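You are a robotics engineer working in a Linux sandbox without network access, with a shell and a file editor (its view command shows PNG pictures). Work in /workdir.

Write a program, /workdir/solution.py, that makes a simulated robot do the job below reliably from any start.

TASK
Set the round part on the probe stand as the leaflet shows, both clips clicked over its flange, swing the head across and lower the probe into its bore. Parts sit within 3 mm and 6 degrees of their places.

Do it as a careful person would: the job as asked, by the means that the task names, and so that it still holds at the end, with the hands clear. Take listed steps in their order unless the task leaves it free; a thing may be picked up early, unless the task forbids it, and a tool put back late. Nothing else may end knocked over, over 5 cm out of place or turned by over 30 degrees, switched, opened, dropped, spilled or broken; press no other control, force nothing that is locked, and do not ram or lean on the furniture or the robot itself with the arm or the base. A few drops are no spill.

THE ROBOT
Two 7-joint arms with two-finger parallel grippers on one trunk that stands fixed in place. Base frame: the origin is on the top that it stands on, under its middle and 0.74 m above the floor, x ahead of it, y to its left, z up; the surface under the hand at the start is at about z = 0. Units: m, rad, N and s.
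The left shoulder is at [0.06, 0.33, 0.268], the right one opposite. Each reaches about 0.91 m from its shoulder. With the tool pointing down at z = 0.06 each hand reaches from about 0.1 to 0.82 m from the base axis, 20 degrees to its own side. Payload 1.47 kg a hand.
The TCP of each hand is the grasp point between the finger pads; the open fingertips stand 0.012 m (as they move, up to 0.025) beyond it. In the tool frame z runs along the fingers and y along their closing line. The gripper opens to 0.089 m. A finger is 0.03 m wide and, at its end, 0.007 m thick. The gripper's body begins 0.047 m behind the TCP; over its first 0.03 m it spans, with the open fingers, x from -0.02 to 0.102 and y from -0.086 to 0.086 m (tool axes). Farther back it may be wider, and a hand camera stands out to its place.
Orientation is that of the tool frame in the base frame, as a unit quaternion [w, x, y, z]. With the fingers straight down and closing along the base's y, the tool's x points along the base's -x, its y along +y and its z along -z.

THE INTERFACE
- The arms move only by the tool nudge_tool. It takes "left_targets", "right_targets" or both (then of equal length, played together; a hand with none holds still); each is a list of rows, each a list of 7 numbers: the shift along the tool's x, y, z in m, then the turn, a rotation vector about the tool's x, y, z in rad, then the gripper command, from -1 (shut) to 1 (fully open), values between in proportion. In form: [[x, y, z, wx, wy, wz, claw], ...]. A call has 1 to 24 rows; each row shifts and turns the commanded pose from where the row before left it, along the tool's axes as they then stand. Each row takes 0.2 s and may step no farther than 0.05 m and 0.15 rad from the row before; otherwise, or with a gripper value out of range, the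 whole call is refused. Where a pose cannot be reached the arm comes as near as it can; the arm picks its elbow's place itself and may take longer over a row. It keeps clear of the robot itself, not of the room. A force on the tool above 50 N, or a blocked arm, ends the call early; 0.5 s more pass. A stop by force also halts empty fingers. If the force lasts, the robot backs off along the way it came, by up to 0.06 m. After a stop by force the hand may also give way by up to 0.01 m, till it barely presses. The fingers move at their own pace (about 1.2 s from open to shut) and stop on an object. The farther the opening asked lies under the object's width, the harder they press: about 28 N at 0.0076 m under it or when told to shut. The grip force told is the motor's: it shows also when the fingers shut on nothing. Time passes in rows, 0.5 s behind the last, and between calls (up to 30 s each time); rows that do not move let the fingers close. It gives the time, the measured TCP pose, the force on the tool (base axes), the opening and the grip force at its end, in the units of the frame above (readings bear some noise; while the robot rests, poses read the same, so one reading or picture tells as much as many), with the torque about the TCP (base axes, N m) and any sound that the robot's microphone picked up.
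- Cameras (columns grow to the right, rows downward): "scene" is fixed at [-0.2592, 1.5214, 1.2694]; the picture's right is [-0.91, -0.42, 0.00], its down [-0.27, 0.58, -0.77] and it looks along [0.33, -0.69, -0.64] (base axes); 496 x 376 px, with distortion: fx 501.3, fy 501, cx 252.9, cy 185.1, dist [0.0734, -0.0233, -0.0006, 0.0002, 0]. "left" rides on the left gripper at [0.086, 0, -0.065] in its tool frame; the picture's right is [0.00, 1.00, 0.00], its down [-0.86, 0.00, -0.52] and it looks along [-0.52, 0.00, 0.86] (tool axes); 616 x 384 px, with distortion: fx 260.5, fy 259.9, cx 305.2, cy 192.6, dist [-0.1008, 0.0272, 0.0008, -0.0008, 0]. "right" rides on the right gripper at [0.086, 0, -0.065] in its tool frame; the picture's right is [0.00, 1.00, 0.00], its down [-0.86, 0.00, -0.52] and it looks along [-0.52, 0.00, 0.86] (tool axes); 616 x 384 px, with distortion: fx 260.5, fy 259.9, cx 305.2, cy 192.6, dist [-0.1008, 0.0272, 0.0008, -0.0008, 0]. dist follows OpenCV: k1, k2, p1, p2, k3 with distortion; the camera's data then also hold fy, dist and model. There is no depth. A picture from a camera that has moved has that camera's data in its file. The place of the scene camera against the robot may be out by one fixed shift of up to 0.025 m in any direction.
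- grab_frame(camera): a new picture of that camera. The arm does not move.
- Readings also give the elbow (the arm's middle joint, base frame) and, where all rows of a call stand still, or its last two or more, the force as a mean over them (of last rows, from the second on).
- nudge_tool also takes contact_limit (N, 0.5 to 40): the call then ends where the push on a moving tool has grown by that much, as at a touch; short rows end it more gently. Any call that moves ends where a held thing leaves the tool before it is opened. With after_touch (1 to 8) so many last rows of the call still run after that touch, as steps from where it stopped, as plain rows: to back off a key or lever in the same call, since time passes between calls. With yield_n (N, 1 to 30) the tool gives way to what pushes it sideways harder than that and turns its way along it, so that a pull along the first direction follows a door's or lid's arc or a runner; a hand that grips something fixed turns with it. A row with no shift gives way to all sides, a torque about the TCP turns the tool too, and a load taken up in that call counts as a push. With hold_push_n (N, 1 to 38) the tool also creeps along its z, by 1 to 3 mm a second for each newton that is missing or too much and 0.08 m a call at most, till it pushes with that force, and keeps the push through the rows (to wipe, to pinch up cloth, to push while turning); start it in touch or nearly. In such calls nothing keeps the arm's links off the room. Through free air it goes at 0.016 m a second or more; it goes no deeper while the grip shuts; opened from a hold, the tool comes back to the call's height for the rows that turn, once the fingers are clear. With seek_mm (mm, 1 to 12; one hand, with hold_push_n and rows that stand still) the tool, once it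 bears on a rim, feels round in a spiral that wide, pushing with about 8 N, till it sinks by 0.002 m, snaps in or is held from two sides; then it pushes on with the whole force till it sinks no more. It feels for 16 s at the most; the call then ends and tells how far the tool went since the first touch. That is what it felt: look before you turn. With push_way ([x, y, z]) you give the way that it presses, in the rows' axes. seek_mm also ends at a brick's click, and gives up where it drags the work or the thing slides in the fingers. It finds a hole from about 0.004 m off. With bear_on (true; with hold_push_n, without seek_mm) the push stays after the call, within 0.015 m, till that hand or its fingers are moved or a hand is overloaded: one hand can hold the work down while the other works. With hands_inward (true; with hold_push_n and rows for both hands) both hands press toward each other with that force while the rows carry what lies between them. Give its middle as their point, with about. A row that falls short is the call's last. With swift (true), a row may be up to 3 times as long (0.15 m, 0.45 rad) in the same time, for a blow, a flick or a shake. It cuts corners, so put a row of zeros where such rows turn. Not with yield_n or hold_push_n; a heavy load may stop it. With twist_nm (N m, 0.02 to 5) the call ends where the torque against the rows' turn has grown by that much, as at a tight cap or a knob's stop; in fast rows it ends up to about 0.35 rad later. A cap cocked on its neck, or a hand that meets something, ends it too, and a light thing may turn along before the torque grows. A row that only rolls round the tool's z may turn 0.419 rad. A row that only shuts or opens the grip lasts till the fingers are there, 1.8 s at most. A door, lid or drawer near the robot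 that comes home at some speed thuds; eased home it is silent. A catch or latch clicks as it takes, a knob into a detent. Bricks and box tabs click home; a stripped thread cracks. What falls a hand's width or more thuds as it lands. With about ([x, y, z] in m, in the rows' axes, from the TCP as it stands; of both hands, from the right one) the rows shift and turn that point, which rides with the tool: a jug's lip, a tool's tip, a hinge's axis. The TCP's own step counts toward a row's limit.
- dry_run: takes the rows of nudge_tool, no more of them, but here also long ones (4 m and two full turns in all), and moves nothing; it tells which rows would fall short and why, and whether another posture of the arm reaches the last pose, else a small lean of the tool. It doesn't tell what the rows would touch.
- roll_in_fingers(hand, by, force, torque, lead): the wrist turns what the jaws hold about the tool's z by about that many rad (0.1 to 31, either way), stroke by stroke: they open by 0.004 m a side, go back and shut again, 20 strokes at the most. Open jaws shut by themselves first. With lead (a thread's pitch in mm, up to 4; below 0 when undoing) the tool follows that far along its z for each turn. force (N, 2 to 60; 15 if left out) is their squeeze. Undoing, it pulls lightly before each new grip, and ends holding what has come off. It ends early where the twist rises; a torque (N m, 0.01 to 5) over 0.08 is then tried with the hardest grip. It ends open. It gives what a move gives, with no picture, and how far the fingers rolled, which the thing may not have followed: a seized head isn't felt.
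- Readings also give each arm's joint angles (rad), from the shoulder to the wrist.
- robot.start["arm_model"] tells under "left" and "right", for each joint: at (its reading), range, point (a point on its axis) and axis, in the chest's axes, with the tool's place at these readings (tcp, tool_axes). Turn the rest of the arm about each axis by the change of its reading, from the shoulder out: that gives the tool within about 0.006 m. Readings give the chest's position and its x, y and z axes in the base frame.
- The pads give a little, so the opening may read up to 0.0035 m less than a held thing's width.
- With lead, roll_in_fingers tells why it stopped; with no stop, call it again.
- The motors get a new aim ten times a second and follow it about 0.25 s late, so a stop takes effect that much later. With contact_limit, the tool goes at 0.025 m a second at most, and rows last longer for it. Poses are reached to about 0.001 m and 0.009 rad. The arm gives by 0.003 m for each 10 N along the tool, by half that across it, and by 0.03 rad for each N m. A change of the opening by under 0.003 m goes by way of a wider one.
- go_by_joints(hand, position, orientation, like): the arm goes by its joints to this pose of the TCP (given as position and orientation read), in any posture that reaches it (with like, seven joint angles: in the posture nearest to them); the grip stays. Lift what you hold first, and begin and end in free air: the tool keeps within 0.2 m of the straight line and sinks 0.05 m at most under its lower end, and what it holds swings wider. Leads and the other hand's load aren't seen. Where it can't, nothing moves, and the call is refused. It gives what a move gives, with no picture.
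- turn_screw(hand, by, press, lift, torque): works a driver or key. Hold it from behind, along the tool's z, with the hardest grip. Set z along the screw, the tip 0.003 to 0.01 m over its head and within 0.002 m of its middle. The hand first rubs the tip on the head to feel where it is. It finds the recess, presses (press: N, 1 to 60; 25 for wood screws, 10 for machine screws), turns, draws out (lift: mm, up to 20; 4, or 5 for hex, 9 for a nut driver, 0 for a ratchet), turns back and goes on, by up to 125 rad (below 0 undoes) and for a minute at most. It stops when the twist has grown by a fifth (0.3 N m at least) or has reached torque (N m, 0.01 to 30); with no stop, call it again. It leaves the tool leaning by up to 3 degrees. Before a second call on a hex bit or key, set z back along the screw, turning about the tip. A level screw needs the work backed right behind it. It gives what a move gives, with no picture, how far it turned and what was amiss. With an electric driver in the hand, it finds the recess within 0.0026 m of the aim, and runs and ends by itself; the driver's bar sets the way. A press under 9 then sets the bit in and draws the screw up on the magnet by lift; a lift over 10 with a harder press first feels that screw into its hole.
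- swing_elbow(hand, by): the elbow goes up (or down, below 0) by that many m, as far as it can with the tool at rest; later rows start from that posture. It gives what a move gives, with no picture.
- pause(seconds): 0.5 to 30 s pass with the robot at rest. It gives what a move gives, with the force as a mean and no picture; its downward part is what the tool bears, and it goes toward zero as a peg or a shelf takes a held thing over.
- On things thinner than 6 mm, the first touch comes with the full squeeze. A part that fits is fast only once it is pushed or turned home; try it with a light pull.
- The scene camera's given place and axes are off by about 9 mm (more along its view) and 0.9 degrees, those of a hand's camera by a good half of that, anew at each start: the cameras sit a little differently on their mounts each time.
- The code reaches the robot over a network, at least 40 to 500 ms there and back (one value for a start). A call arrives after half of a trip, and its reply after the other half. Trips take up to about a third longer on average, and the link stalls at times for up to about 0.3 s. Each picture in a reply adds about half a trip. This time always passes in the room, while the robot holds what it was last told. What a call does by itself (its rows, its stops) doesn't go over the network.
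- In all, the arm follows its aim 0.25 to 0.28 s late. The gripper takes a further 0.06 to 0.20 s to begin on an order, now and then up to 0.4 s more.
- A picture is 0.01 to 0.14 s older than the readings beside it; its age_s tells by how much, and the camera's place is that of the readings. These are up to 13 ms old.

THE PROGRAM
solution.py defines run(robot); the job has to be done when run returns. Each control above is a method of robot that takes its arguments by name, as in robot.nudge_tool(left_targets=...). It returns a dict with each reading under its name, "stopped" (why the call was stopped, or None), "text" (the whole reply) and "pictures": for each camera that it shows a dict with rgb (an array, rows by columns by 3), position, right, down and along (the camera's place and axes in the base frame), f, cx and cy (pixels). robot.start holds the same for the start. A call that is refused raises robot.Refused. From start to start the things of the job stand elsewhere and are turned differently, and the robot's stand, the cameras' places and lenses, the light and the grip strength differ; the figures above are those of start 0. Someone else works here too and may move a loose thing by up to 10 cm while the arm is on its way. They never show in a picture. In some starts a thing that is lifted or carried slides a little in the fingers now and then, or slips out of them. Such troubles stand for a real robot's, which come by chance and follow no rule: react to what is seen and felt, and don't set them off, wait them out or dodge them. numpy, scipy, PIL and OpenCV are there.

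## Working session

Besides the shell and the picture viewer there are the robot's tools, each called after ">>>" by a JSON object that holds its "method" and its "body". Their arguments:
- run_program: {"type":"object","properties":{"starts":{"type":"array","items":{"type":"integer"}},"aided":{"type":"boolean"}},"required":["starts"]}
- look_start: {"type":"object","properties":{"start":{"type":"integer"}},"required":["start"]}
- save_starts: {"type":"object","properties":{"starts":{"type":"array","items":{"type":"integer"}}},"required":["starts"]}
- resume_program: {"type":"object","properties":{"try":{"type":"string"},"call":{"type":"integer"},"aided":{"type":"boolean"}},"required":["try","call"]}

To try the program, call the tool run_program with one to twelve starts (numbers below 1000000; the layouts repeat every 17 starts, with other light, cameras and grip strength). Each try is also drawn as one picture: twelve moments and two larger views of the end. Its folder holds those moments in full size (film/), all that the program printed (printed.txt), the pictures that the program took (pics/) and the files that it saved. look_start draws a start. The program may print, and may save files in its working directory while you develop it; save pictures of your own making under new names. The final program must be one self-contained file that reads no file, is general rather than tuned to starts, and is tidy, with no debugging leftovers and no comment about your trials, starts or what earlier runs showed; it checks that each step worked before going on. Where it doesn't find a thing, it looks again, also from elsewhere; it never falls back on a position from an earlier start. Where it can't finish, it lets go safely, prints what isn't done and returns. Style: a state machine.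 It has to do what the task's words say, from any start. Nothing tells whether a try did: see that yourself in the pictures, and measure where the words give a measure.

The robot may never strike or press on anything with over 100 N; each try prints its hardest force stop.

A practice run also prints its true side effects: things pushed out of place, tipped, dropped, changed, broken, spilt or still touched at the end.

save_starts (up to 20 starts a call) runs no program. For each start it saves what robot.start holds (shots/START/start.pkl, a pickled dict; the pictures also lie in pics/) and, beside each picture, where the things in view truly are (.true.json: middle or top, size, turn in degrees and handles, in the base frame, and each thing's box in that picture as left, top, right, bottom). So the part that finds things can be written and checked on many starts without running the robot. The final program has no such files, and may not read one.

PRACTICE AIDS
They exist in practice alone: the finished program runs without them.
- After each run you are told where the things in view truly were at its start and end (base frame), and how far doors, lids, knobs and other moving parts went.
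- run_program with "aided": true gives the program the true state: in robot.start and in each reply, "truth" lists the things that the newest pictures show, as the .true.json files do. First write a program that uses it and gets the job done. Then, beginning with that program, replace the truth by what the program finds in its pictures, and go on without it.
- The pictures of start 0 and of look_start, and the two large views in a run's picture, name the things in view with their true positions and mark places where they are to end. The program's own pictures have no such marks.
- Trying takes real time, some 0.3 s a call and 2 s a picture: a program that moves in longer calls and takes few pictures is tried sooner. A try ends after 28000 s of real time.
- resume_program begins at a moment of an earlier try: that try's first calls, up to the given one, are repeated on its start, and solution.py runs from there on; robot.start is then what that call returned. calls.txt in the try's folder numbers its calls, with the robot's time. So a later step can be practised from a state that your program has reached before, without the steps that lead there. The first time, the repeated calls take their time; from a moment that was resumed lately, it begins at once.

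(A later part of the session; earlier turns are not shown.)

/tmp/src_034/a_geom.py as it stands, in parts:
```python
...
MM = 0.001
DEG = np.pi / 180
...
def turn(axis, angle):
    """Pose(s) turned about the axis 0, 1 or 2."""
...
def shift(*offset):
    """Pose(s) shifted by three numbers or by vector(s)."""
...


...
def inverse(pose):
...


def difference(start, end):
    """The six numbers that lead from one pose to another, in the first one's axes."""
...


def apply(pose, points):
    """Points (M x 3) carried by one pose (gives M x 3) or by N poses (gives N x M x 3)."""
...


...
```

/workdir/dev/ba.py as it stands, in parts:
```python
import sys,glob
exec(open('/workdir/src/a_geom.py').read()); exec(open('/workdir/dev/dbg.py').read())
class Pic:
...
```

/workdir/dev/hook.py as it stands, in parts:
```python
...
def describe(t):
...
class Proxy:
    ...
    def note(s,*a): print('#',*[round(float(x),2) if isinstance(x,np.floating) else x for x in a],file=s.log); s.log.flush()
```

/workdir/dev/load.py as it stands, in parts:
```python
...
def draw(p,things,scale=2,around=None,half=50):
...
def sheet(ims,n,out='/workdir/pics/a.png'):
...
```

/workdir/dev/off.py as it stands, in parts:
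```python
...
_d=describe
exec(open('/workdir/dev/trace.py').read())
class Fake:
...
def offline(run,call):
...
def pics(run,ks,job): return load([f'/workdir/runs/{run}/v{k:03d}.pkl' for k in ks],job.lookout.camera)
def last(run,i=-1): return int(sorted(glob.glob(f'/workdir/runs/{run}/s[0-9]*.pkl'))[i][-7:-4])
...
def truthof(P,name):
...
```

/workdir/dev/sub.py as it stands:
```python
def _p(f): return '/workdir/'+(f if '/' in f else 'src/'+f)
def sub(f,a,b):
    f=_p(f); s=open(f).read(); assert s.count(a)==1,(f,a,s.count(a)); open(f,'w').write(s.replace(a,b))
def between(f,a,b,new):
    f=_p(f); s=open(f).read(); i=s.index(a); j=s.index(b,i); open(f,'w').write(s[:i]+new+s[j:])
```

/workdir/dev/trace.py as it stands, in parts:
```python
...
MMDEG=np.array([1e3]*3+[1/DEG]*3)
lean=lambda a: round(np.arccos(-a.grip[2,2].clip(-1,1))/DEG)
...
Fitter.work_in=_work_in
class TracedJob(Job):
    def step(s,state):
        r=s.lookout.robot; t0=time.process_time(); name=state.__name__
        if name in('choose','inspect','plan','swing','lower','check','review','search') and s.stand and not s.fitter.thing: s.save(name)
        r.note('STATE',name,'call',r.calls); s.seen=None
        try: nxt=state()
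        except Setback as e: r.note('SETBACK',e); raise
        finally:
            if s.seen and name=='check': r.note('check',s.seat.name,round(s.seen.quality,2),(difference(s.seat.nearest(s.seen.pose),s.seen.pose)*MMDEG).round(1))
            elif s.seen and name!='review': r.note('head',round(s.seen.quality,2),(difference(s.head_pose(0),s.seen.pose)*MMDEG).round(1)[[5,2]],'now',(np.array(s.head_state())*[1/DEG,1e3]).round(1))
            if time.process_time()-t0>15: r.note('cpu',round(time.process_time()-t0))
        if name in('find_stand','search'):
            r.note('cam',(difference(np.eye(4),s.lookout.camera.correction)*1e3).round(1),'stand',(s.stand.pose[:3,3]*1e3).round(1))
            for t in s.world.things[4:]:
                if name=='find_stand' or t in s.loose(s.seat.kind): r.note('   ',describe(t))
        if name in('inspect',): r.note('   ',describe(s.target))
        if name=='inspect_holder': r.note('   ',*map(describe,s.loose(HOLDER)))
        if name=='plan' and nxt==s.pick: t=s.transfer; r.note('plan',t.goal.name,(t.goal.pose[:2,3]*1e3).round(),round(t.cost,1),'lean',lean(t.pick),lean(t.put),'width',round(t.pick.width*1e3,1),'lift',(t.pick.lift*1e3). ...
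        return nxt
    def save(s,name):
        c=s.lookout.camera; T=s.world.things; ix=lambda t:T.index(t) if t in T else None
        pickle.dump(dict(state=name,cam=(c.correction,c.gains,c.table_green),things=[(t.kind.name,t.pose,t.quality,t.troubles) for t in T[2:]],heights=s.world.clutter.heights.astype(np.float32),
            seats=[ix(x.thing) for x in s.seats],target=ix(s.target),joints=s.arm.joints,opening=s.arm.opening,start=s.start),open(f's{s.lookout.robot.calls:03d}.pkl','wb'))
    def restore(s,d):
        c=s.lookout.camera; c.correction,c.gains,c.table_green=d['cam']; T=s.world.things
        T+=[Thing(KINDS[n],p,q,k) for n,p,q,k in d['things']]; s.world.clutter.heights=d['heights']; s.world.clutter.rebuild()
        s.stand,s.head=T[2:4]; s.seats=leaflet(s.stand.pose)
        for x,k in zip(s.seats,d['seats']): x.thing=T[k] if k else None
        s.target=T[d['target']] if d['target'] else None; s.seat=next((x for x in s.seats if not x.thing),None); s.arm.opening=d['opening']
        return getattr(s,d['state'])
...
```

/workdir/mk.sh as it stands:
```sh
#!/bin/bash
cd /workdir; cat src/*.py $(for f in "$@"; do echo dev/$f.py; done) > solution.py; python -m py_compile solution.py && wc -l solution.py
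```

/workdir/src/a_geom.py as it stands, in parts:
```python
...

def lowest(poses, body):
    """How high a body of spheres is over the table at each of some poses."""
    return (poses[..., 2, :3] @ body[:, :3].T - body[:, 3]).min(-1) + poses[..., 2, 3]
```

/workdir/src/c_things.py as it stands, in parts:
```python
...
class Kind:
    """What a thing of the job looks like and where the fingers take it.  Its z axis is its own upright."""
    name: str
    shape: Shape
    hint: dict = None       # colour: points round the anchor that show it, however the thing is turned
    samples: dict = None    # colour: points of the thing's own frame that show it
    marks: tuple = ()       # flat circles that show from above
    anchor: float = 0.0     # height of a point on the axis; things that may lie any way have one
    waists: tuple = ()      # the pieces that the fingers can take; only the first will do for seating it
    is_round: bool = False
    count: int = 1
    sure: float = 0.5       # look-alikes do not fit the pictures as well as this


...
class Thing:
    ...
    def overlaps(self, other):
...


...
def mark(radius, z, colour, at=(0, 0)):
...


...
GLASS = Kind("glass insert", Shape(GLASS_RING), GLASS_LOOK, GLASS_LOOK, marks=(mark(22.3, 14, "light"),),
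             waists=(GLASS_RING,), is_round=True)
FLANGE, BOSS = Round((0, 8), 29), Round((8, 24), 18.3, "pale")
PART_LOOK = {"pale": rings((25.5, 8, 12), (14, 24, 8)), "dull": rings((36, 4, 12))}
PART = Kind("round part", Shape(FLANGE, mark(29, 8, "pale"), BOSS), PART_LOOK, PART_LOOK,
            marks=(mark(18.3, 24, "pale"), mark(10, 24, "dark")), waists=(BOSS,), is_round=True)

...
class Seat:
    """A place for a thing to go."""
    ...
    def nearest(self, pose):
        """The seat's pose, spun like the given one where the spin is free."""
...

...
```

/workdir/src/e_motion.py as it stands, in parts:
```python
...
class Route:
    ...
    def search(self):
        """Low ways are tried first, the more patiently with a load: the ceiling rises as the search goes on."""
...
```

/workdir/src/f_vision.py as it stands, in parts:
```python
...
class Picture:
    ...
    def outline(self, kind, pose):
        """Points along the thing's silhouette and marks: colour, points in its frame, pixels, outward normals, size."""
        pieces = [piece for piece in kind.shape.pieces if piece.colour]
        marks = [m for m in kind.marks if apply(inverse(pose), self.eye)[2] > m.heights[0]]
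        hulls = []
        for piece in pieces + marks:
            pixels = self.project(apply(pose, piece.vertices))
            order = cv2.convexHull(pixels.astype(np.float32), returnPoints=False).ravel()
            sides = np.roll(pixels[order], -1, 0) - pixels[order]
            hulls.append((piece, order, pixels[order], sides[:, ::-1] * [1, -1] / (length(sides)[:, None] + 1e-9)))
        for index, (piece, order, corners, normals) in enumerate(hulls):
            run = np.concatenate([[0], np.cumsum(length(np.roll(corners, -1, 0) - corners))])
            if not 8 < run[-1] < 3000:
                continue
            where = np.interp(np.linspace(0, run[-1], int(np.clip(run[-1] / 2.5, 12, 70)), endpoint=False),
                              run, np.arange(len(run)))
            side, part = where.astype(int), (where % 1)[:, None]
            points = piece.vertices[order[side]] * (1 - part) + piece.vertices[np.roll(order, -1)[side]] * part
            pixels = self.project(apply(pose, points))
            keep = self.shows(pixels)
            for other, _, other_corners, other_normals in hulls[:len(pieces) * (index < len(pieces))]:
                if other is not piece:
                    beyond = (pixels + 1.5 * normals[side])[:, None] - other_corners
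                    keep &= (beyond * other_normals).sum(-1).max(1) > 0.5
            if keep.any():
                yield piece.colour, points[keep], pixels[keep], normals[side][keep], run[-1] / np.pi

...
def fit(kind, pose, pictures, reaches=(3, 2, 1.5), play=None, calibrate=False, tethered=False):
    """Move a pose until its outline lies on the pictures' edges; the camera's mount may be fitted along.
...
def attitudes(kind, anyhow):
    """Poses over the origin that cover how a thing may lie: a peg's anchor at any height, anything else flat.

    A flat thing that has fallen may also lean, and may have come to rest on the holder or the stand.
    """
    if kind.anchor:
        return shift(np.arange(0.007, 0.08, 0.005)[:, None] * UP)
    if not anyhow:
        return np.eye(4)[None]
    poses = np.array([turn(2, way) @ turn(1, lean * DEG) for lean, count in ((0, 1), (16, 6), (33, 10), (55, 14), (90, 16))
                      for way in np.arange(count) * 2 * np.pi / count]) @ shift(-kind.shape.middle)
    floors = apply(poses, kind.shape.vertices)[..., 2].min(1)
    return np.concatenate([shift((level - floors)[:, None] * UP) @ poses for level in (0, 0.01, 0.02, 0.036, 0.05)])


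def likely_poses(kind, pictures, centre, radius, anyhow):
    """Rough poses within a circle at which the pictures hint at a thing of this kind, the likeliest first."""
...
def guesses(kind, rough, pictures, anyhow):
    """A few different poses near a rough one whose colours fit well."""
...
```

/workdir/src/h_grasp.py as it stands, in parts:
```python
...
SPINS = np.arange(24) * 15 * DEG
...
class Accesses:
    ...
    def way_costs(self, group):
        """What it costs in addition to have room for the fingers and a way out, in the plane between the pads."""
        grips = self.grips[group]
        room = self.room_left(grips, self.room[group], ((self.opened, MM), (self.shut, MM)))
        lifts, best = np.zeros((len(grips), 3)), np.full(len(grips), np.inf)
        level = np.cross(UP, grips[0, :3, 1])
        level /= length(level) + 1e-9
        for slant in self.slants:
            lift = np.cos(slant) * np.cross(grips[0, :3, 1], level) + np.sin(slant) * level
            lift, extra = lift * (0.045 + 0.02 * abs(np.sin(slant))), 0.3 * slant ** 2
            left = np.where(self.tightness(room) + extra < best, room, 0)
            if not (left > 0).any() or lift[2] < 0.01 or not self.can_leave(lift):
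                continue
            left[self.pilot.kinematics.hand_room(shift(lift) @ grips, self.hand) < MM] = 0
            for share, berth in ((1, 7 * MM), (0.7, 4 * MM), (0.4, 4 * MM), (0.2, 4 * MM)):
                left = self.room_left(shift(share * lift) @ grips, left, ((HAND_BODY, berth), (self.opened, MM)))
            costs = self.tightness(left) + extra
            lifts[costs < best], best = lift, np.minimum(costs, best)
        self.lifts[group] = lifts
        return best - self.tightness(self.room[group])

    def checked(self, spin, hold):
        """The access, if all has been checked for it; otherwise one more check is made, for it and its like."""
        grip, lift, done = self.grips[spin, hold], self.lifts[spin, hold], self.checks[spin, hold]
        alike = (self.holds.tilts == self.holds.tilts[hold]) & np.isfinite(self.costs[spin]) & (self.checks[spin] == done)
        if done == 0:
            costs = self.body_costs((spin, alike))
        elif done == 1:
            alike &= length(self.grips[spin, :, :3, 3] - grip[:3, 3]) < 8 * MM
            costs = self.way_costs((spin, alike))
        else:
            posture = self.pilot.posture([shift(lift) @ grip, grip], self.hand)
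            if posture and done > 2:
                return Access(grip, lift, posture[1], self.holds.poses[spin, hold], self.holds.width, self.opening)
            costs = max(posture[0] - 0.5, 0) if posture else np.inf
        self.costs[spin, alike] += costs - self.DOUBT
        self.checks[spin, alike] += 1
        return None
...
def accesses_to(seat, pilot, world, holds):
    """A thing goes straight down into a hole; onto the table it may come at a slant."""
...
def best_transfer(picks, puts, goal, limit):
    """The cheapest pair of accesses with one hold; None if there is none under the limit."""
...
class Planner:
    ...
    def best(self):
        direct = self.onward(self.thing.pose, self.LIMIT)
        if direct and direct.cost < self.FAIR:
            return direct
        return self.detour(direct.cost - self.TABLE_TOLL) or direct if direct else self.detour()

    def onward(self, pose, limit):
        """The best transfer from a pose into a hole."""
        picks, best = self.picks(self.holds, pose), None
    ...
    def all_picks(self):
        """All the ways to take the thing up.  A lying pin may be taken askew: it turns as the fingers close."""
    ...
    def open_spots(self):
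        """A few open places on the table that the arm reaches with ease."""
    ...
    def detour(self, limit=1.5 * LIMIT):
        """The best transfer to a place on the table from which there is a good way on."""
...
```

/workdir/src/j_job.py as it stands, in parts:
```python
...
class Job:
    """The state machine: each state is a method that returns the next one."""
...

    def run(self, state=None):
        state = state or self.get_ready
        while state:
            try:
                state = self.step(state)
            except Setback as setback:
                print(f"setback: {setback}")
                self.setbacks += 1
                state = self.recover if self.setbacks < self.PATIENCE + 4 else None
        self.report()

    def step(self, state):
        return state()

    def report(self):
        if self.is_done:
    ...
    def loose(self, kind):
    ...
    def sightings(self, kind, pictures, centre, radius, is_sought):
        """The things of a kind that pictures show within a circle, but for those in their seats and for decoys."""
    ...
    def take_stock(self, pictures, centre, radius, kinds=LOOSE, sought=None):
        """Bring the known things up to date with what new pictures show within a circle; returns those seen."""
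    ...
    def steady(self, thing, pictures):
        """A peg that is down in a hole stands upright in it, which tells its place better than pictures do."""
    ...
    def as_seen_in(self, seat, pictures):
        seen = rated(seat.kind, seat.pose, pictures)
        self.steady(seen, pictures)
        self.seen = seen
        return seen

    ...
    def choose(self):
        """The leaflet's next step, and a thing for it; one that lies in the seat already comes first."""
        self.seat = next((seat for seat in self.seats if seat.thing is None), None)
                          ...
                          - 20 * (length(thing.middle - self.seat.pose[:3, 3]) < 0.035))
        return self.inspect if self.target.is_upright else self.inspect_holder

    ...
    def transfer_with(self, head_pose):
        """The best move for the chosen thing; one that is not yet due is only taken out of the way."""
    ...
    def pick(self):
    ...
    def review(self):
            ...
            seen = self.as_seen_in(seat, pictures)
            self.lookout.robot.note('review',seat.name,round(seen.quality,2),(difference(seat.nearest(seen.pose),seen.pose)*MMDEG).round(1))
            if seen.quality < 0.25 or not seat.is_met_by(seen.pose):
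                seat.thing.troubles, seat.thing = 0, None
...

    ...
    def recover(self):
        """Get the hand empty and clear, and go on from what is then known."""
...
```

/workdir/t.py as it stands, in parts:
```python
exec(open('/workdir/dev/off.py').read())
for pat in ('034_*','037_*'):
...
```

```bash
cd /workdir; cp -r src src_bak_0700; cat > /tmp/e1.py <<'EOF'
exec(open('/workdir/dev/sub.py').read())
# hooks out of the source
sub('j_job.py','''    def run(self, state=None):
        state = state or self.get_ready
        while state:
            try:
                state = self.step(state)
''','''    def run(self):
        state = self.get_ready
        while state:
            try:
                state = state()
''')
sub('j_job.py','''    def step(self, state):
        return state()

''','')
sub('j_job.py','''        self.steady(seen, pictures)
        self.seen = seen
''','''        self.steady(seen, pictures)
''')
sub('j_job.py','''        self.seen = seen
''','')
between('j_job.py',"            self.lookout.robot.note('review'","            if seen.quality < 0.25",'')
sub('a_geom.py','''* MM



def lowest''','''* MM


def lowest''')
sub('/workdir/dev/trace.py'[9:],'''class TracedJob(Job):
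''','''_find_head=find_head
SEEN=[None]
def find_head(*a):
    SEEN[0]=_find_head(*a); return SEEN[0]
class TracedJob(Job):
    seen=property(lambda s:SEEN[0],lambda s,v:SEEN.__setitem__(0,v))
    def as_seen_in(s,seat,pictures):
        s.seen=seen=Job.as_seen_in(s,seat,pictures)
        if s.now=='review': s.lookout.robot.note('review',seat.name,round(seen.quality,2),(difference(seat.nearest(seen.pose),seen.pose)*MMDEG).round(1))
        return seen
    def run(s,first=None):
        def wrap(state):
            def go():
                nxt=s.step(state); return nxt and wrap(nxt)
            return go
        first=first or s.get_ready; s.recover=(lambda f:lambda:wrap(f)())(s.recover); s.recover.__name__='recover'
        s.get_ready=wrap(first); Job.run(s)
''')
sub('dev/trace.py',"name=state.__name__\n","name=s.now=state.__name__\n")
# a flat thing seen from below, and turning it up again
sub('c_things.py','''    marks: tuple = ()       # flat circles that show from above
''','''    marks: tuple = ()       # flat circles that show from above
    underside: tuple = ()   # flat circles that are all there is to see from below
''')
sub('c_things.py','''            marks=(mark(18.3, 24, "pale"), mark(10, 24, "dark")), waists=(BOSS,), is_round=True)''',
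'''            marks=(mark(18.3, 24, "pale"), mark(10, 24, "dark")), underside=(mark(29, 0, "pale"), mark(10, 0, "dark")),
            waists=(BOSS, FLANGE), is_round=True)''')
sub('f_vision.py','''        pieces = [piece for piece in kind.shape.pieces if piece.colour]
        marks = [m for m in kind.marks if apply(inverse(pose), self.eye)[2] > m.heights[0]]
''','''        height = apply(inverse(pose), self.eye)[2]
        pieces = [piece for piece in kind.shape.pieces if piece.colour]
        marks = [m for m in kind.marks if height > m.heights[0]]
        if kind.underside and height < 0:
            pieces, marks = [], list(kind.underside)
''')
sub('f_vision.py','''    A flat thing that has fallen may also lean, and may have come to rest on the holder or the stand.
''','''    A flat thing that has fallen may also lean or lie on its face, and may rest on the holder or the stand.
''')
sub('f_vision.py','''    poses = np.array([turn(2, way) @ turn(1, lean * DEG) for lean, count in ((0, 1), (16, 6), (33, 10), (55, 14), (90, 16))
                      for way in np.arange(count) * 2 * np.pi / count]) @ shift(-kind.shape.middle)
''','''    leans = [(0, 1), (16, 6), (33, 10), (55, 14), (90, 16)] + [(124, 14), (158, 8), (180, 1)] * bool(kind.underside)
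    poses = np.array([turn(2, way) @ turn(1, lean * DEG) for lean, count in leans
                      for way in np.arange(count) * 2 * np.pi / count]) @ shift(-kind.shape.middle)
''')
sub('h_grasp.py','''            return direct
        return self.detour(direct.cost - self.TABLE_TOLL) or direct if direct else self.detour()
''','''            return direct
        if not self.thing.kind.anchor and not self.thing.is_upright:
            return direct or self.righting()
        return self.detour(direct.cost - self.TABLE_TOLL) or direct if direct else self.detour()
''')
sub('h_grasp.py','''        return best


def access_from_above''','''        return best

    def righting(self):
        """A flat thing that has fallen over is set down flat, or on its rim so that it tips flat, or first on its side."""
        kind, picks, best, limit = self.thing.kind, self.all_picks(), None, self.LIMIT
        for tilt in np.array([0, 40, 124]) * DEG:
            if best or np.cos(tilt + 15 * DEG) < self.thing.pose[2, 2]:
                break
            for spot, way, accesses in itertools.product(self.open_spots(), SPINS[::3], picks):
                pose = shift(spot) @ turn(2, way) @ turn(1, tilt)
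                goal = Seat("the table", kind, shift(0, 0, -apply(pose, kind.shape.vertices)[:, 2].min()) @ pose)
                transfer = best_transfer(accesses, accesses_to(goal, self.pilot, self.world, accesses.holds), goal, limit)
                if transfer:
                    best, limit = transfer, transfer.cost
        return best


def access_from_above''')
EOF
python /tmp/e1.py; ./mk.sh hook trace; ls runs/039_start58/s*.pkl | tail -22 | tr '\n' ' '; cat dev/load.py | head -30
```

```text
2235 solution.py
runs/039_start58/s331.pkl runs/039_start58/s344.pkl runs/039_start58/s360.pkl runs/039_start58/s379.pkl runs/039_start58/s391.pkl runs/039_start58/s408.pkl runs/039_start58/s416.pkl runs/039_start58/s430.pkl runs/039_start58/s438.pkl runs/039_start58/s447.pkl runs/039_start58/s455.pkl runs/039_start58/s464.pkl runs/039_start58/s472.pkl runs/039_start58/s482.pkl runs/039_start58/s490.pkl runs/039_start58/s499.pkl runs/039_start58/s507.pkl runs/039_start58/s517.pkl runs/039_start58/s525.pkl runs/039_start58/s535.pkl runs/039_start58/s543.pkl runs/039_start58/s552.pkl import glob,pickle,time,sys
for _f in sorted(glob.glob('/workdir/src/*.py')): exec(compile(open(_f).read(),_f,'exec'))
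np.set_printoptions(precision=3,suppress=True,linewidth=190)
S0=_S=pickle.load(open('/workdir/shots/0/start.pkl','rb'))
KIN=Kinematics(_S['arm_model']['left'],_S['chest position'])
def load(files,camera=None):
    out=[]
    for f in files:
        d=pickle.load(open(f,"rb"))
        if d["pic"]["rgb"].ndim<3: d["pic"]["rgb"]=cv2.imdecode(d["pic"]["rgb"],1)[:,:,::-1].copy()
        st=d['state']; camera=camera or Camera(d['pic'])
        T=shift(st['left_position']); T[:3,:3]=Rotation.from_quat(np.roll(st['left_orientation'],-1)).as_matrix()
        fs=finger_spheres(st['left_finger_gap']); c,r=KIN.link_spheres(KIN.frames(np.array(st['left_joint angles'])))
        p=Picture(camera,d['pic'],np.vstack([np.c_[apply(T,fs[:,:3]),fs[:,3]],np.c_[c[0],r]])); p.name=f.split('/')[-1][:-4]; p.tool=T; p.truth=d.get('truth'); p.state=st; out.append(p)
    return out
def describe(t):
    R=t.pose[:3,:3]; return f"{t.kind.name} q{t.quality:.2f} mid {(t.middle*1e3).round(1)} tilt {np.arccos(R[2,2].clip(-1,1))/DEG:.1f} axis {heading(R[:,2])/DEG:.0f} x {heading(R[:,0])/DEG:.0f}/{np.arcsin(R[2,0].clip(-1,1))/DEG:.0f}"
def draw(p,things,scale=2,around=None,half=50):
    im=cv2.resize(p.rgb[:,:,::-1].astype(np.uint8),None,fx=scale,fy=scale,interpolation=cv2.INTER_CUBIC)
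    for t in things:
        pts,n,seen,ok=p.edges(t.kind,t.pose,2.5)
        for uv,o in zip(p.project(apply(t.pose,pts)),ok): cv2.circle(im,tuple(((uv+.5)*scale*16-8).astype(int).tolist()),12,(255,255,0) if o else (255,0,255),-1,cv2.LINE_AA,4)
    if around is not None:
        c=((p.project(around).clip(-999,1999)+.5)*scale).astype(int); h=half*scale
        im=cv2.getRectSubPix(im,(2*h,2*h),(float(c[0]),float(c[1])))
    return im
def sheet(ims,n,out='/workdir/pics/a.png'):
    h=max(i.shape[0] for i in ims);w=max(i.shape[1] for i in ims)
    ims=[cv2.copyMakeBorder(i,0,h-i.shape[0],0,w-i.shape[1],0) for i in ims]
    while len(ims)%n: ims.append(ims[0]*0)
```

```bash
cd /workdir; export OMP_NUM_THREADS=1; cat > /tmp/t1.py <<'EOF'
exec(open('/workdir/dev/sub.py').read())
try: sub('j_job.py','return self.inspect if self.target.is_upright else self.inspect_holder','return self.inspect_holder if self.target.kind.anchor and not self.target.is_upright else self.inspect')
except AssertionError: pass
exec(open('/workdir/dev/off.py').read())
run='039_start58'; job=offline(run,379)
for ks,c,r in (([88,89,90],[.385,.431,0],.17),([91,92,93],[.412,.447,0],.07),([99,100,101],[.412,.447,0],.07)):
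    P=pics(run,ks,job); t0=time.time()
    for t in job.sightings(PART,P,np.array(c),r,True): print(ks,describe(t),round(time.time()-t0))
print(truthof(P,'round part'))
job=offline(run,408); P=pics(run,[91,92,93],job)
print([describe(t) for t in job.take_stock(P,np.array([.412,.447,0]),.07,sought=PART)])
job.target=job.loose(PART)[0]
def show(t):
    print(t and (t.goal.name,(t.goal.pose[:3,3]*1e3).round(),'tilt',round(np.arccos(t.goal.pose[2,2])/DEG),round(t.cost,1),lean(t.pick),lean(t.put),t.pick.width,(t.pick.lift*1e3).round(),(inverse(t.pick.hold)[:3,3]*1e3).round(1)),round(time.time()-t0))
for i in range(3):
    t0=time.time(); t=job.transfer_with(job.head.pose); show(t)
    if not t or t.goal is job.seat: break
    job.target.pose=t.goal.pose if t.goal.pose[2,2]<0 else shift(t.goal.pose[:3,3]*[1,1,0])
EOF
python /tmp/t1.py
```

```text
[88, 89, 90] round part q0.72 mid [411.6 447.4  14.8] tilt 170.7 axis 113 x 173/5 12
[91, 92, 93] round part q0.31 mid [350.5 472.5  54. ] tilt 126.1 axis -0 x 72/23 5
[91, 92, 93] round part q0.31 mid [410.2 449.6  18. ] tilt 157.8 axis 132 x -108/-11 5
[99, 100, 101] round part q0.54 mid [411.6 448.9  16. ] tilt 166.1 axis 114 x -54/-14 3
[99, 100, 101] round part q0.31 mid [350.3 471.7  53.4] tilt 126.0 axis -0 x 72/23 3
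[{'name': 'round part', 'centre': [0.412, 0.448, 0.015], 'size': [0.058, 0.058, 0.024], 'yaw': 63.0, 'tilt': 171, 'foot_top_z': [-0.003, 0.033]}]
['round part q0.60 mid [411.5 448.   15. ] tilt 170.1 axis 119 x -12/-7']
('the table', array([108., 648.,  29.]), 'tilt', 124, np.float64(3.8), 10, 56, np.float64(0.058), array([-14., -25.,  47.]), array([-6. , -0. , 12.7])) 6
('the table', array([300., 672.,  19.]), 'tilt', 40, np.float64(2.9), 24, 60, np.float64(0.058), array([-0.,  0., 45.]), array([-0.9,  0. , 11.5])) 10
('the round part', array([264., 518.,  49.]), 'tilt', 0, np.float64(2.1), 30, 30, np.float64(0.0366), array([27., -0., 48.]), array([20., -0., 35.])) 1
```

```bash
cd /workdir; export OMP_NUM_THREADS=1; cat > /tmp/t2.py <<'EOF'
exec(open('/workdir/dev/off.py').read())
def find2(kind, pictures, centre, radius, known=(), anyhow=False, reaches=(8,5)):
    roughs = itertools.islice(likely_poses(kind, pictures, centre, radius, anyhow), 3 * kind.count + 3 + 8 * anyhow)
    poses = [*known, *(pose for rough in roughs for pose in guesses(kind, rough, pictures, anyhow))]
    if reaches: poses=poses+[fit(kind,p,pictures,reaches) for p in poses]
    things = []
    for thing in sorted((rated(kind, pose, pictures) for pose in poses), key=lambda t: -t.quality):
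        if thing.quality > 0.25 and not any(thing.overlaps(other) for other in things):
            things.append(thing)
    return things
import re
for run in ('039_start58','039_start62','039_start54'):
    L=open(f'/workdir/runs/{run}/log.txt').read().split('\n'); job=offline(run,last(run))
    seen=0; ks=[]; kind=None
    for l in L:
        if 'DROP' in l: kind=PART if 'round' in l else GLASS; seen=0; ks=[]
        if 'STATE' in l:
            if kind and len(ks)>=3 and st in('search','inspect') and seen<5:
                seen+=1; P=pics(run,ks[:3],job); T=truthof(P,kind.name)
                if T and (T[-1].get('tilt',0)>5 or T[-1]['centre'][2]>.02):
                    c=np.array(T[-1]['centre'])
                    for re_ in (None,(8,5)):
                        t0=time.time(); F=find2(kind,P,c+[.01,.01,0],.07,anyhow=True,reaches=re_)
                        print(run,ks[:3],c,T[-1].get('tilt'),re_,[describe(t)[:55] for t in F[:2]],round(time.time()-t0))
            st=l.split()[2]; ks=[]
            if st=='check': kind=None
        m=re.search(r'PIC v(\d+)',l)
        if m: ks.append(int(m[1]))
EOF
python /tmp/t2.py
```

```text
039_start58 [27, 28, 29] [0.259 0.534 0.047] 180 None ['glass insert q0.79 mid [259.2 534.1  45.2] tilt 2.8 axi', 'glass insert q0.31 mid [255.3 547.8  25. ] tilt 53.1 ax'] 2
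039_start58 [27, 28, 29] [0.259 0.534 0.047] 180 (8, 5) ['glass insert q0.80 mid [259.2 534.2  45.3] tilt 2.4 axi', 'glass insert q0.31 mid [255.3 547.8  25. ] tilt 53.1 ax'] 3
039_start58 [30, 31, 32] [0.259 0.534 0.047] 180 None ['glass insert q0.56 mid [259.9 534.6  45.5] tilt 1.9 axi'] 2
039_start58 [30, 31, 32] [0.259 0.534 0.047] 180 (8, 5) ['glass insert q0.56 mid [259.8 534.6  45.7] tilt 1.5 axi'] 3
039_start58 [88, 89, 90] [0.412 0.448 0.015] 171 None ['round part q0.71 mid [411.6 447.4  14.8] tilt 170.8 axi'] 3
039_start58 [88, 89, 90] [0.412 0.448 0.015] 171 (8, 5) ['round part q0.72 mid [411.7 447.4  14.8] tilt 170.8 axi'] 4
039_start58 [91, 92, 93] [0.412 0.448 0.015] 171 None ['round part q0.59 mid [411.4 448.   15.1] tilt 169.7 axi'] 3
039_start58 [91, 92, 93] [0.412 0.448 0.015] 171 (8, 5) ['round part q0.66 mid [412.  447.9  14.5] tilt 171.9 axi'] 5
039_start58 [99, 100, 101] [0.412 0.448 0.015] 171 None ['round part q0.45 mid [411.2 449.6  16.9] tilt 162.7 axi'] 3
039_start58 [99, 100, 101] [0.412 0.448 0.015] 171 (8, 5) ['round part q0.75 mid [412.1 447.9  14.4] tilt 172.3 axi'] 4
039_start58 [105, 106, 107] [0.412 0.448 0.015] 171 None ['round part q0.36 mid [411.5 448.9  16.3] tilt 164.9 axi'] 3
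039_start58 [105, 106, 107] [0.412 0.448 0.015] 171 (8, 5) ['round part q0.63 mid [411.6 447.7  14.7] tilt 171.1 axi'] 5
039_start58 [111, 112, 113] [0.412 0.448 0.015] 171 None ['round part q0.31 mid [409.6 447.7  16.7] tilt 163.5 axi'] 3
039_start58 [111, 112, 113] [0.412 0.448 0.015] 171 (8, 5) ['round part q0.69 mid [411.6 447.8  14.6] tilt 171.3 axi'] 4
039_start62 [23, 24, 25] [0.248 0.511 0.047] 0 None ['glass insert q0.65 mid [248.8 511.5  46.2] tilt 1.1 axi', 'glass insert q0.29 mid [243.1 521.9  29.6] tilt 48.6 ax'] 2
039_start62 [23, 24, 25] [0.248 0.511 0.047] 0 (8, 5) ['glass insert q0.65 mid [248.8 511.5  46.2] tilt 1.1 axi', 'glass insert q0.31 mid [243.7 521.8  26.2] tilt 62.3 ax'] 3
039_start62 [26, 27, 28] [0.248 0.511 0.047] 0 None ['glass insert q0.70 mid [248.6 511.5  46.4] tilt 0.5 axi'] 2
039_start62 [26, 27, 28] [0.248 0.511 0.047] 0 (8, 5) ['glass insert q0.71 mid [248.6 511.5  46.4] tilt 0.6 axi'] 3
039_start62 [67, 68, 69] [0.282 0.486 0.059] 14 None ['round part q0.62 mid [281.7 486.   58.1] tilt 12.0 axis'] 3
039_start62 [67, 68, 69] [0.282 0.486 0.059] 14 (8, 5) ['round part q0.62 mid [281.7 486.   58.1] tilt 12.0 axis'] 5
039_start62 [70, 71, 72] [0.282 0.486 0.059] 14 None ['round part q0.54 mid [281.5 486.5  58. ] tilt 12.3 axis'] 4
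039_start62 [70, 71, 72] [0.282 0.486 0.059] 14 (8, 5) ['round part q0.60 mid [281.9 486.2  58.8] tilt 14.1 axis'] 5
039_start62 [77, 78, 79] [0.264 0.518 0.061] 0 None ['round part q0.72 mid [264.  518.4  60.5] tilt 1.5 axis '] 4
039_start62 [77, 78, 79] [0.264 0.518 0.061] 0 (8, 5) ['round part q0.72 mid [264.  518.4  60.6] tilt 1.5 axis ', 'round part q0.25 mid [278.5 527.8  35.4] tilt 46.3 axis'] 4
039_start62 [80, 81, 82] [0.264 0.518 0.061] 0 None ['round part q0.57 mid [263.9 518.2  61.2] tilt 2.2 axis '] 4
039_start62 [80, 81, 82] [0.264 0.518 0.061] 0 (8, 5) ['round part q0.57 mid [263.9 518.2  61.2] tilt 2.2 axis '] 5
039_start54 [23, 24, 25] [0.259 0.416 0.046] 9 None ['glass insert q0.81 mid [259.8 416.3  44.9] tilt 8.7 axi'] 2
039_start54 [23, 24, 25] [0.259 0.416 0.046] 9 (8, 5) ['glass insert q0.81 mid [259.8 416.3  44.9] tilt 8.6 axi'] 3
039_start54 [26, 27, 28] [0.259 0.416 0.046] 9 None ['glass insert q0.78 mid [259.8 416.1  45.3] tilt 9.7 axi'] 2
039_start54 [26, 27, 28] [0.259 0.416 0.046] 9 (8, 5) ['glass insert q0.78 mid [259.8 416.1  45.3] tilt 9.7 axi'] 3
039_start54 [75, 76, 77] [0.264 0.419 0.061] 0 None ['round part q0.75 mid [264.8 419.   60.7] tilt 1.2 axis '] 3
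039_start54 [75, 76, 77] [0.264 0.419 0.061] 0 (8, 5) ['round part q0.75 mid [264.8 419.   60.7] tilt 1.2 axis '] 4
039_start54 [78, 79, 80] [0.264 0.419 0.061] 0 None ['round part q0.62 mid [264.6 419.2  60.9] tilt 2.0 axis '] 3
039_start54 [78, 79, 80] [0.264 0.419 0.061] 0 (8, 5) ['round part q0.63 mid [264.7 419.1  60.8] tilt 1.7 axis '] 5
```

```bash
cd /workdir; export OMP_NUM_THREADS=1; cat > /tmp/t3.py <<'EOF'
exec(open('/workdir/dev/off.py').read())
ims=[]
for run,ks in (('039_start58',[30,31,32,35]),('039_start62',[26,27,28,31]),('039_start58',[21,22,23,24])):
    job=offline(run,last(run)); P=pics(run,ks,job)
    for p in P:
        T=truthof([p],'glass insert'); 
        if T: im=draw(p,[],3,np.array(T[0]['centre']),50); cv2.putText(im,f"{p.name} tilt {T[0].get('tilt')}",(5,20),0,.6,(0,0,255),2); ims.append(im)
sheet(ims,4)
EOF
python /tmp/t3.py
```

```text
(no output)
```

View /workdir/pics/a.png

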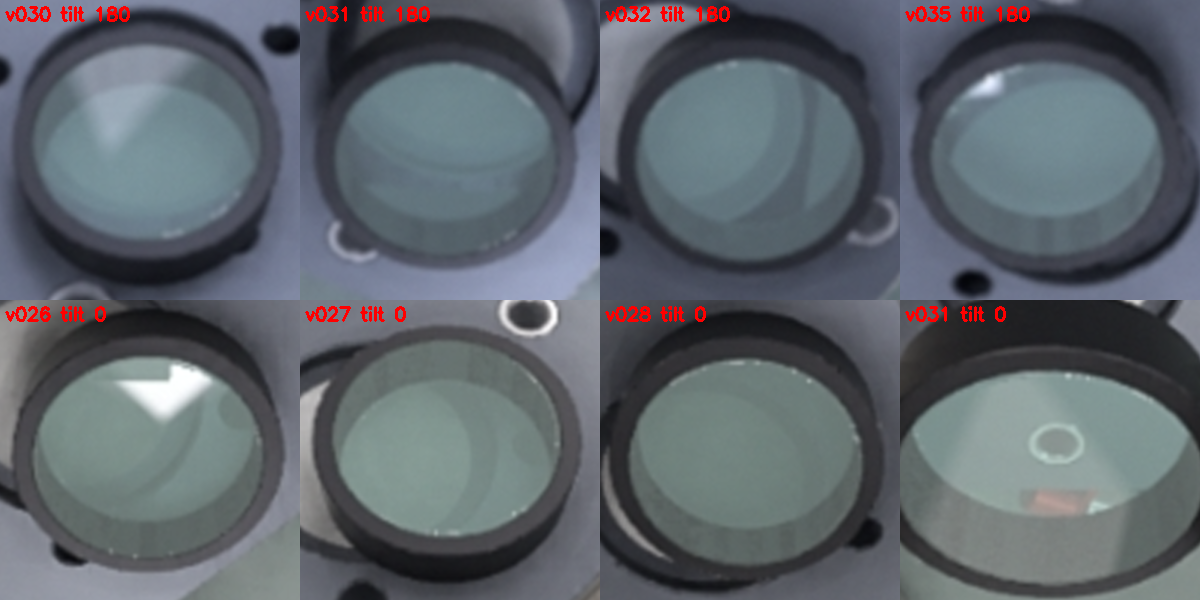

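```bash
cd /workdir; cat > /tmp/e2.py <<'EOF'
exec(open('/workdir/dev/sub.py').read())
sub('f_vision.py','''    things = []
    for thing in sorted((rated''','''    if anyhow:
        poses += [fit(kind, pose, pictures, (8, 5)) for pose in poses]
    things = []
    for thing in sorted((rated''')
EOF
python /tmp/e2.py; cat > dev/res.py <<'EOF'
RESUME=('039_start58',391)
_choose=Job.choose
def choose(s):
    if s.seats[4].thing: return None
    return _choose(s)
Job.choose=choose
EOF
./mk.sh hook trace res
```

```text
2243 solution.py
```

>>> {"method": "resume_program", "body": {"try": "039_start58", "call": 391, "aided": true}}

```text
start 58: the program ran to its end; ended at 877 s after 134 calls; force stops 0; side effects: none; picture: runs/040_start58/film.png
truly, at the start (base frame, m): glass insert middle [0.11, 0.639, 0.007], turned 137.0 degrees; round part middle [0.358, 0.684, 0.012], turned -108.0 degrees; centring pin middle [0.147, 0.54, 0.019], turned -163.0 degrees; centring pin middle [0.259, 0.383, 0.019], turned -41.0 degrees; centring pin middle [0.189, 0.395, 0.019], turned -2.0 degrees; stage clip middle [0.074, 0.556, 0.007], turned 39.0 degrees; stage clip middle [0.274, 0.266, 0.007], turned -178.0 degrees; blue mandrel middle [0.058, 0.75, 0.025], turned 90.0 degrees; blue mandrel middle [0.112, 0.75, 0.025], turned 90.0 degrees; blue mandrel middle [0.058, 0.804, 0.025], turned 90.0 degrees; datum ball middle [0.166, 0.75, 0.031], turned 90.0 degrees; blue mandrel middle [0.112, 0.804, 0.025], turned 90.0 degrees; datum ball middle [0.166, 0.804, 0.031], turned 90.0 degrees; carrying knob middle [-0.01, 0.818, 0.02], turned 90.0 degrees; mandrel holder middle [0.139, 0.777, 0.01], turned -90.0 degrees; datum ball middle [0.22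, 0.804, 0.031], turned 90.0 degrees
truly, at the end (base frame, m): glass insert middle [0.264, 0.518, 0.042], turned -35.0 degrees; round part middle [0.264, 0.518, 0.061], turned 102.0 degrees; centring pin middle [0.239, 0.492, 0.047], turned 138.0 degrees; centring pin middle [0.238, 0.543, 0.047], turned -156.0 degrees; stage clip middle [0.062, 0.555, 0.007], turned 51.0 degrees; stage clip middle [0.274, 0.266, 0.007], turned -178.0 degrees; small probe head middle [0.37, 0.6, 0.2], slid to 0.0 (shut 0.0, open 0.05); swivel column middle [0.386, 0.518, 0.118], turned to 0.0 degrees (shut 0.0, open 90.0); datum ball middle [0.22, 0.804, 0.031], turned 90.0 degrees; datum ball middle [0.166, 0.75, 0.031], turned 90.0 degrees; datum ball middle [0.166, 0.804, 0.031], turned 90.0 degrees; leaflet middle [0.576, 0.366, 0.133], turned -87.0 degrees; blue mandrel middle [0.112, 0.75, 0.025], turned 90.0 degrees; mandrel holder middle [0.139, 0.777, 0.01], turned -90.0 degrees; leaflet middle [0.392, 0.985, 0.133], turned -90.0 degrees; blue mandrel middle [0.112, 0.804, 0.025], turned 90.0 degrees
truly, parts that move: small probe head slides from 0 (shut) to 50 (open) mm: 0 at the start, 0 to 0.1 on the way, 0 at the end; swivel column turns from 0 (shut) to 90 (open) degrees: 0 at the start, 0 to 40.7 on the way, 0 at the end
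not done: setting the left clip, setting the right clip, swinging the head across and lowering the probe
real 301 cpu 58 seated 5
```

```bash
cd /workdir; ./lg 040 | grep '^#' | grep -v 'STATE\|# cam' | cut -c1-140
```

```text
# round part q0.71 mid [412. 448. 14.3] tilt 172.3 axis 113 x 2/-3
# plan the table [108. 648.] 5.7 lean 43 17 width 58.0 lift [ 4. -5. 45.] at [-9.4 0. 15.1]
# load [-0.4 -0.4 0.3] [-0. 0.3 0. ]
# load [-0.3 0.2 0.3] [-0. 0.8 -0. ]
# round part q0.67 mid [117.2 650.3 22.4] tilt 122.0 axis -4 x -86/12
# cpu 17
# plan the table [300. 672.] 2.9 lean 22 60 width 58.0 lift [ 0. 0. 45.] at [-6.9 0. 14.5]
# load [ 0.1 -0.1 1.1] [ 0. -2.3 -0. ]
# load [-1.3 -0.4 -0.3] [0. 3.3 0. ]
# round part q0.85 mid [306.6 672. 12. ] tilt 0.0 axis 69 x -48/0
# plan the round part [264. 518.] 2.3 lean 30 30 width 36.6 lift [-50. 3. 35.] at [20. 0. 35.]
# load [-0. -0. 0.5] [ 0. -0.3 -0. ]
# load [-0.2 -0.4 -0. ] [ 0. -0.3 0. ]
# height 0.1 -> 0.1 lim 2.0 off [ 0.7 -0.2]
# check the round part 0.66 [ 0.7 0.5 -0.8 0.1 -0.3 0. ]
# head 0.75 [40.5 0.5] now [-0.4 -1.2]
```

```bash
cd /workdir; ./mk.sh hook trace
```

```text
2237 solution.py
```

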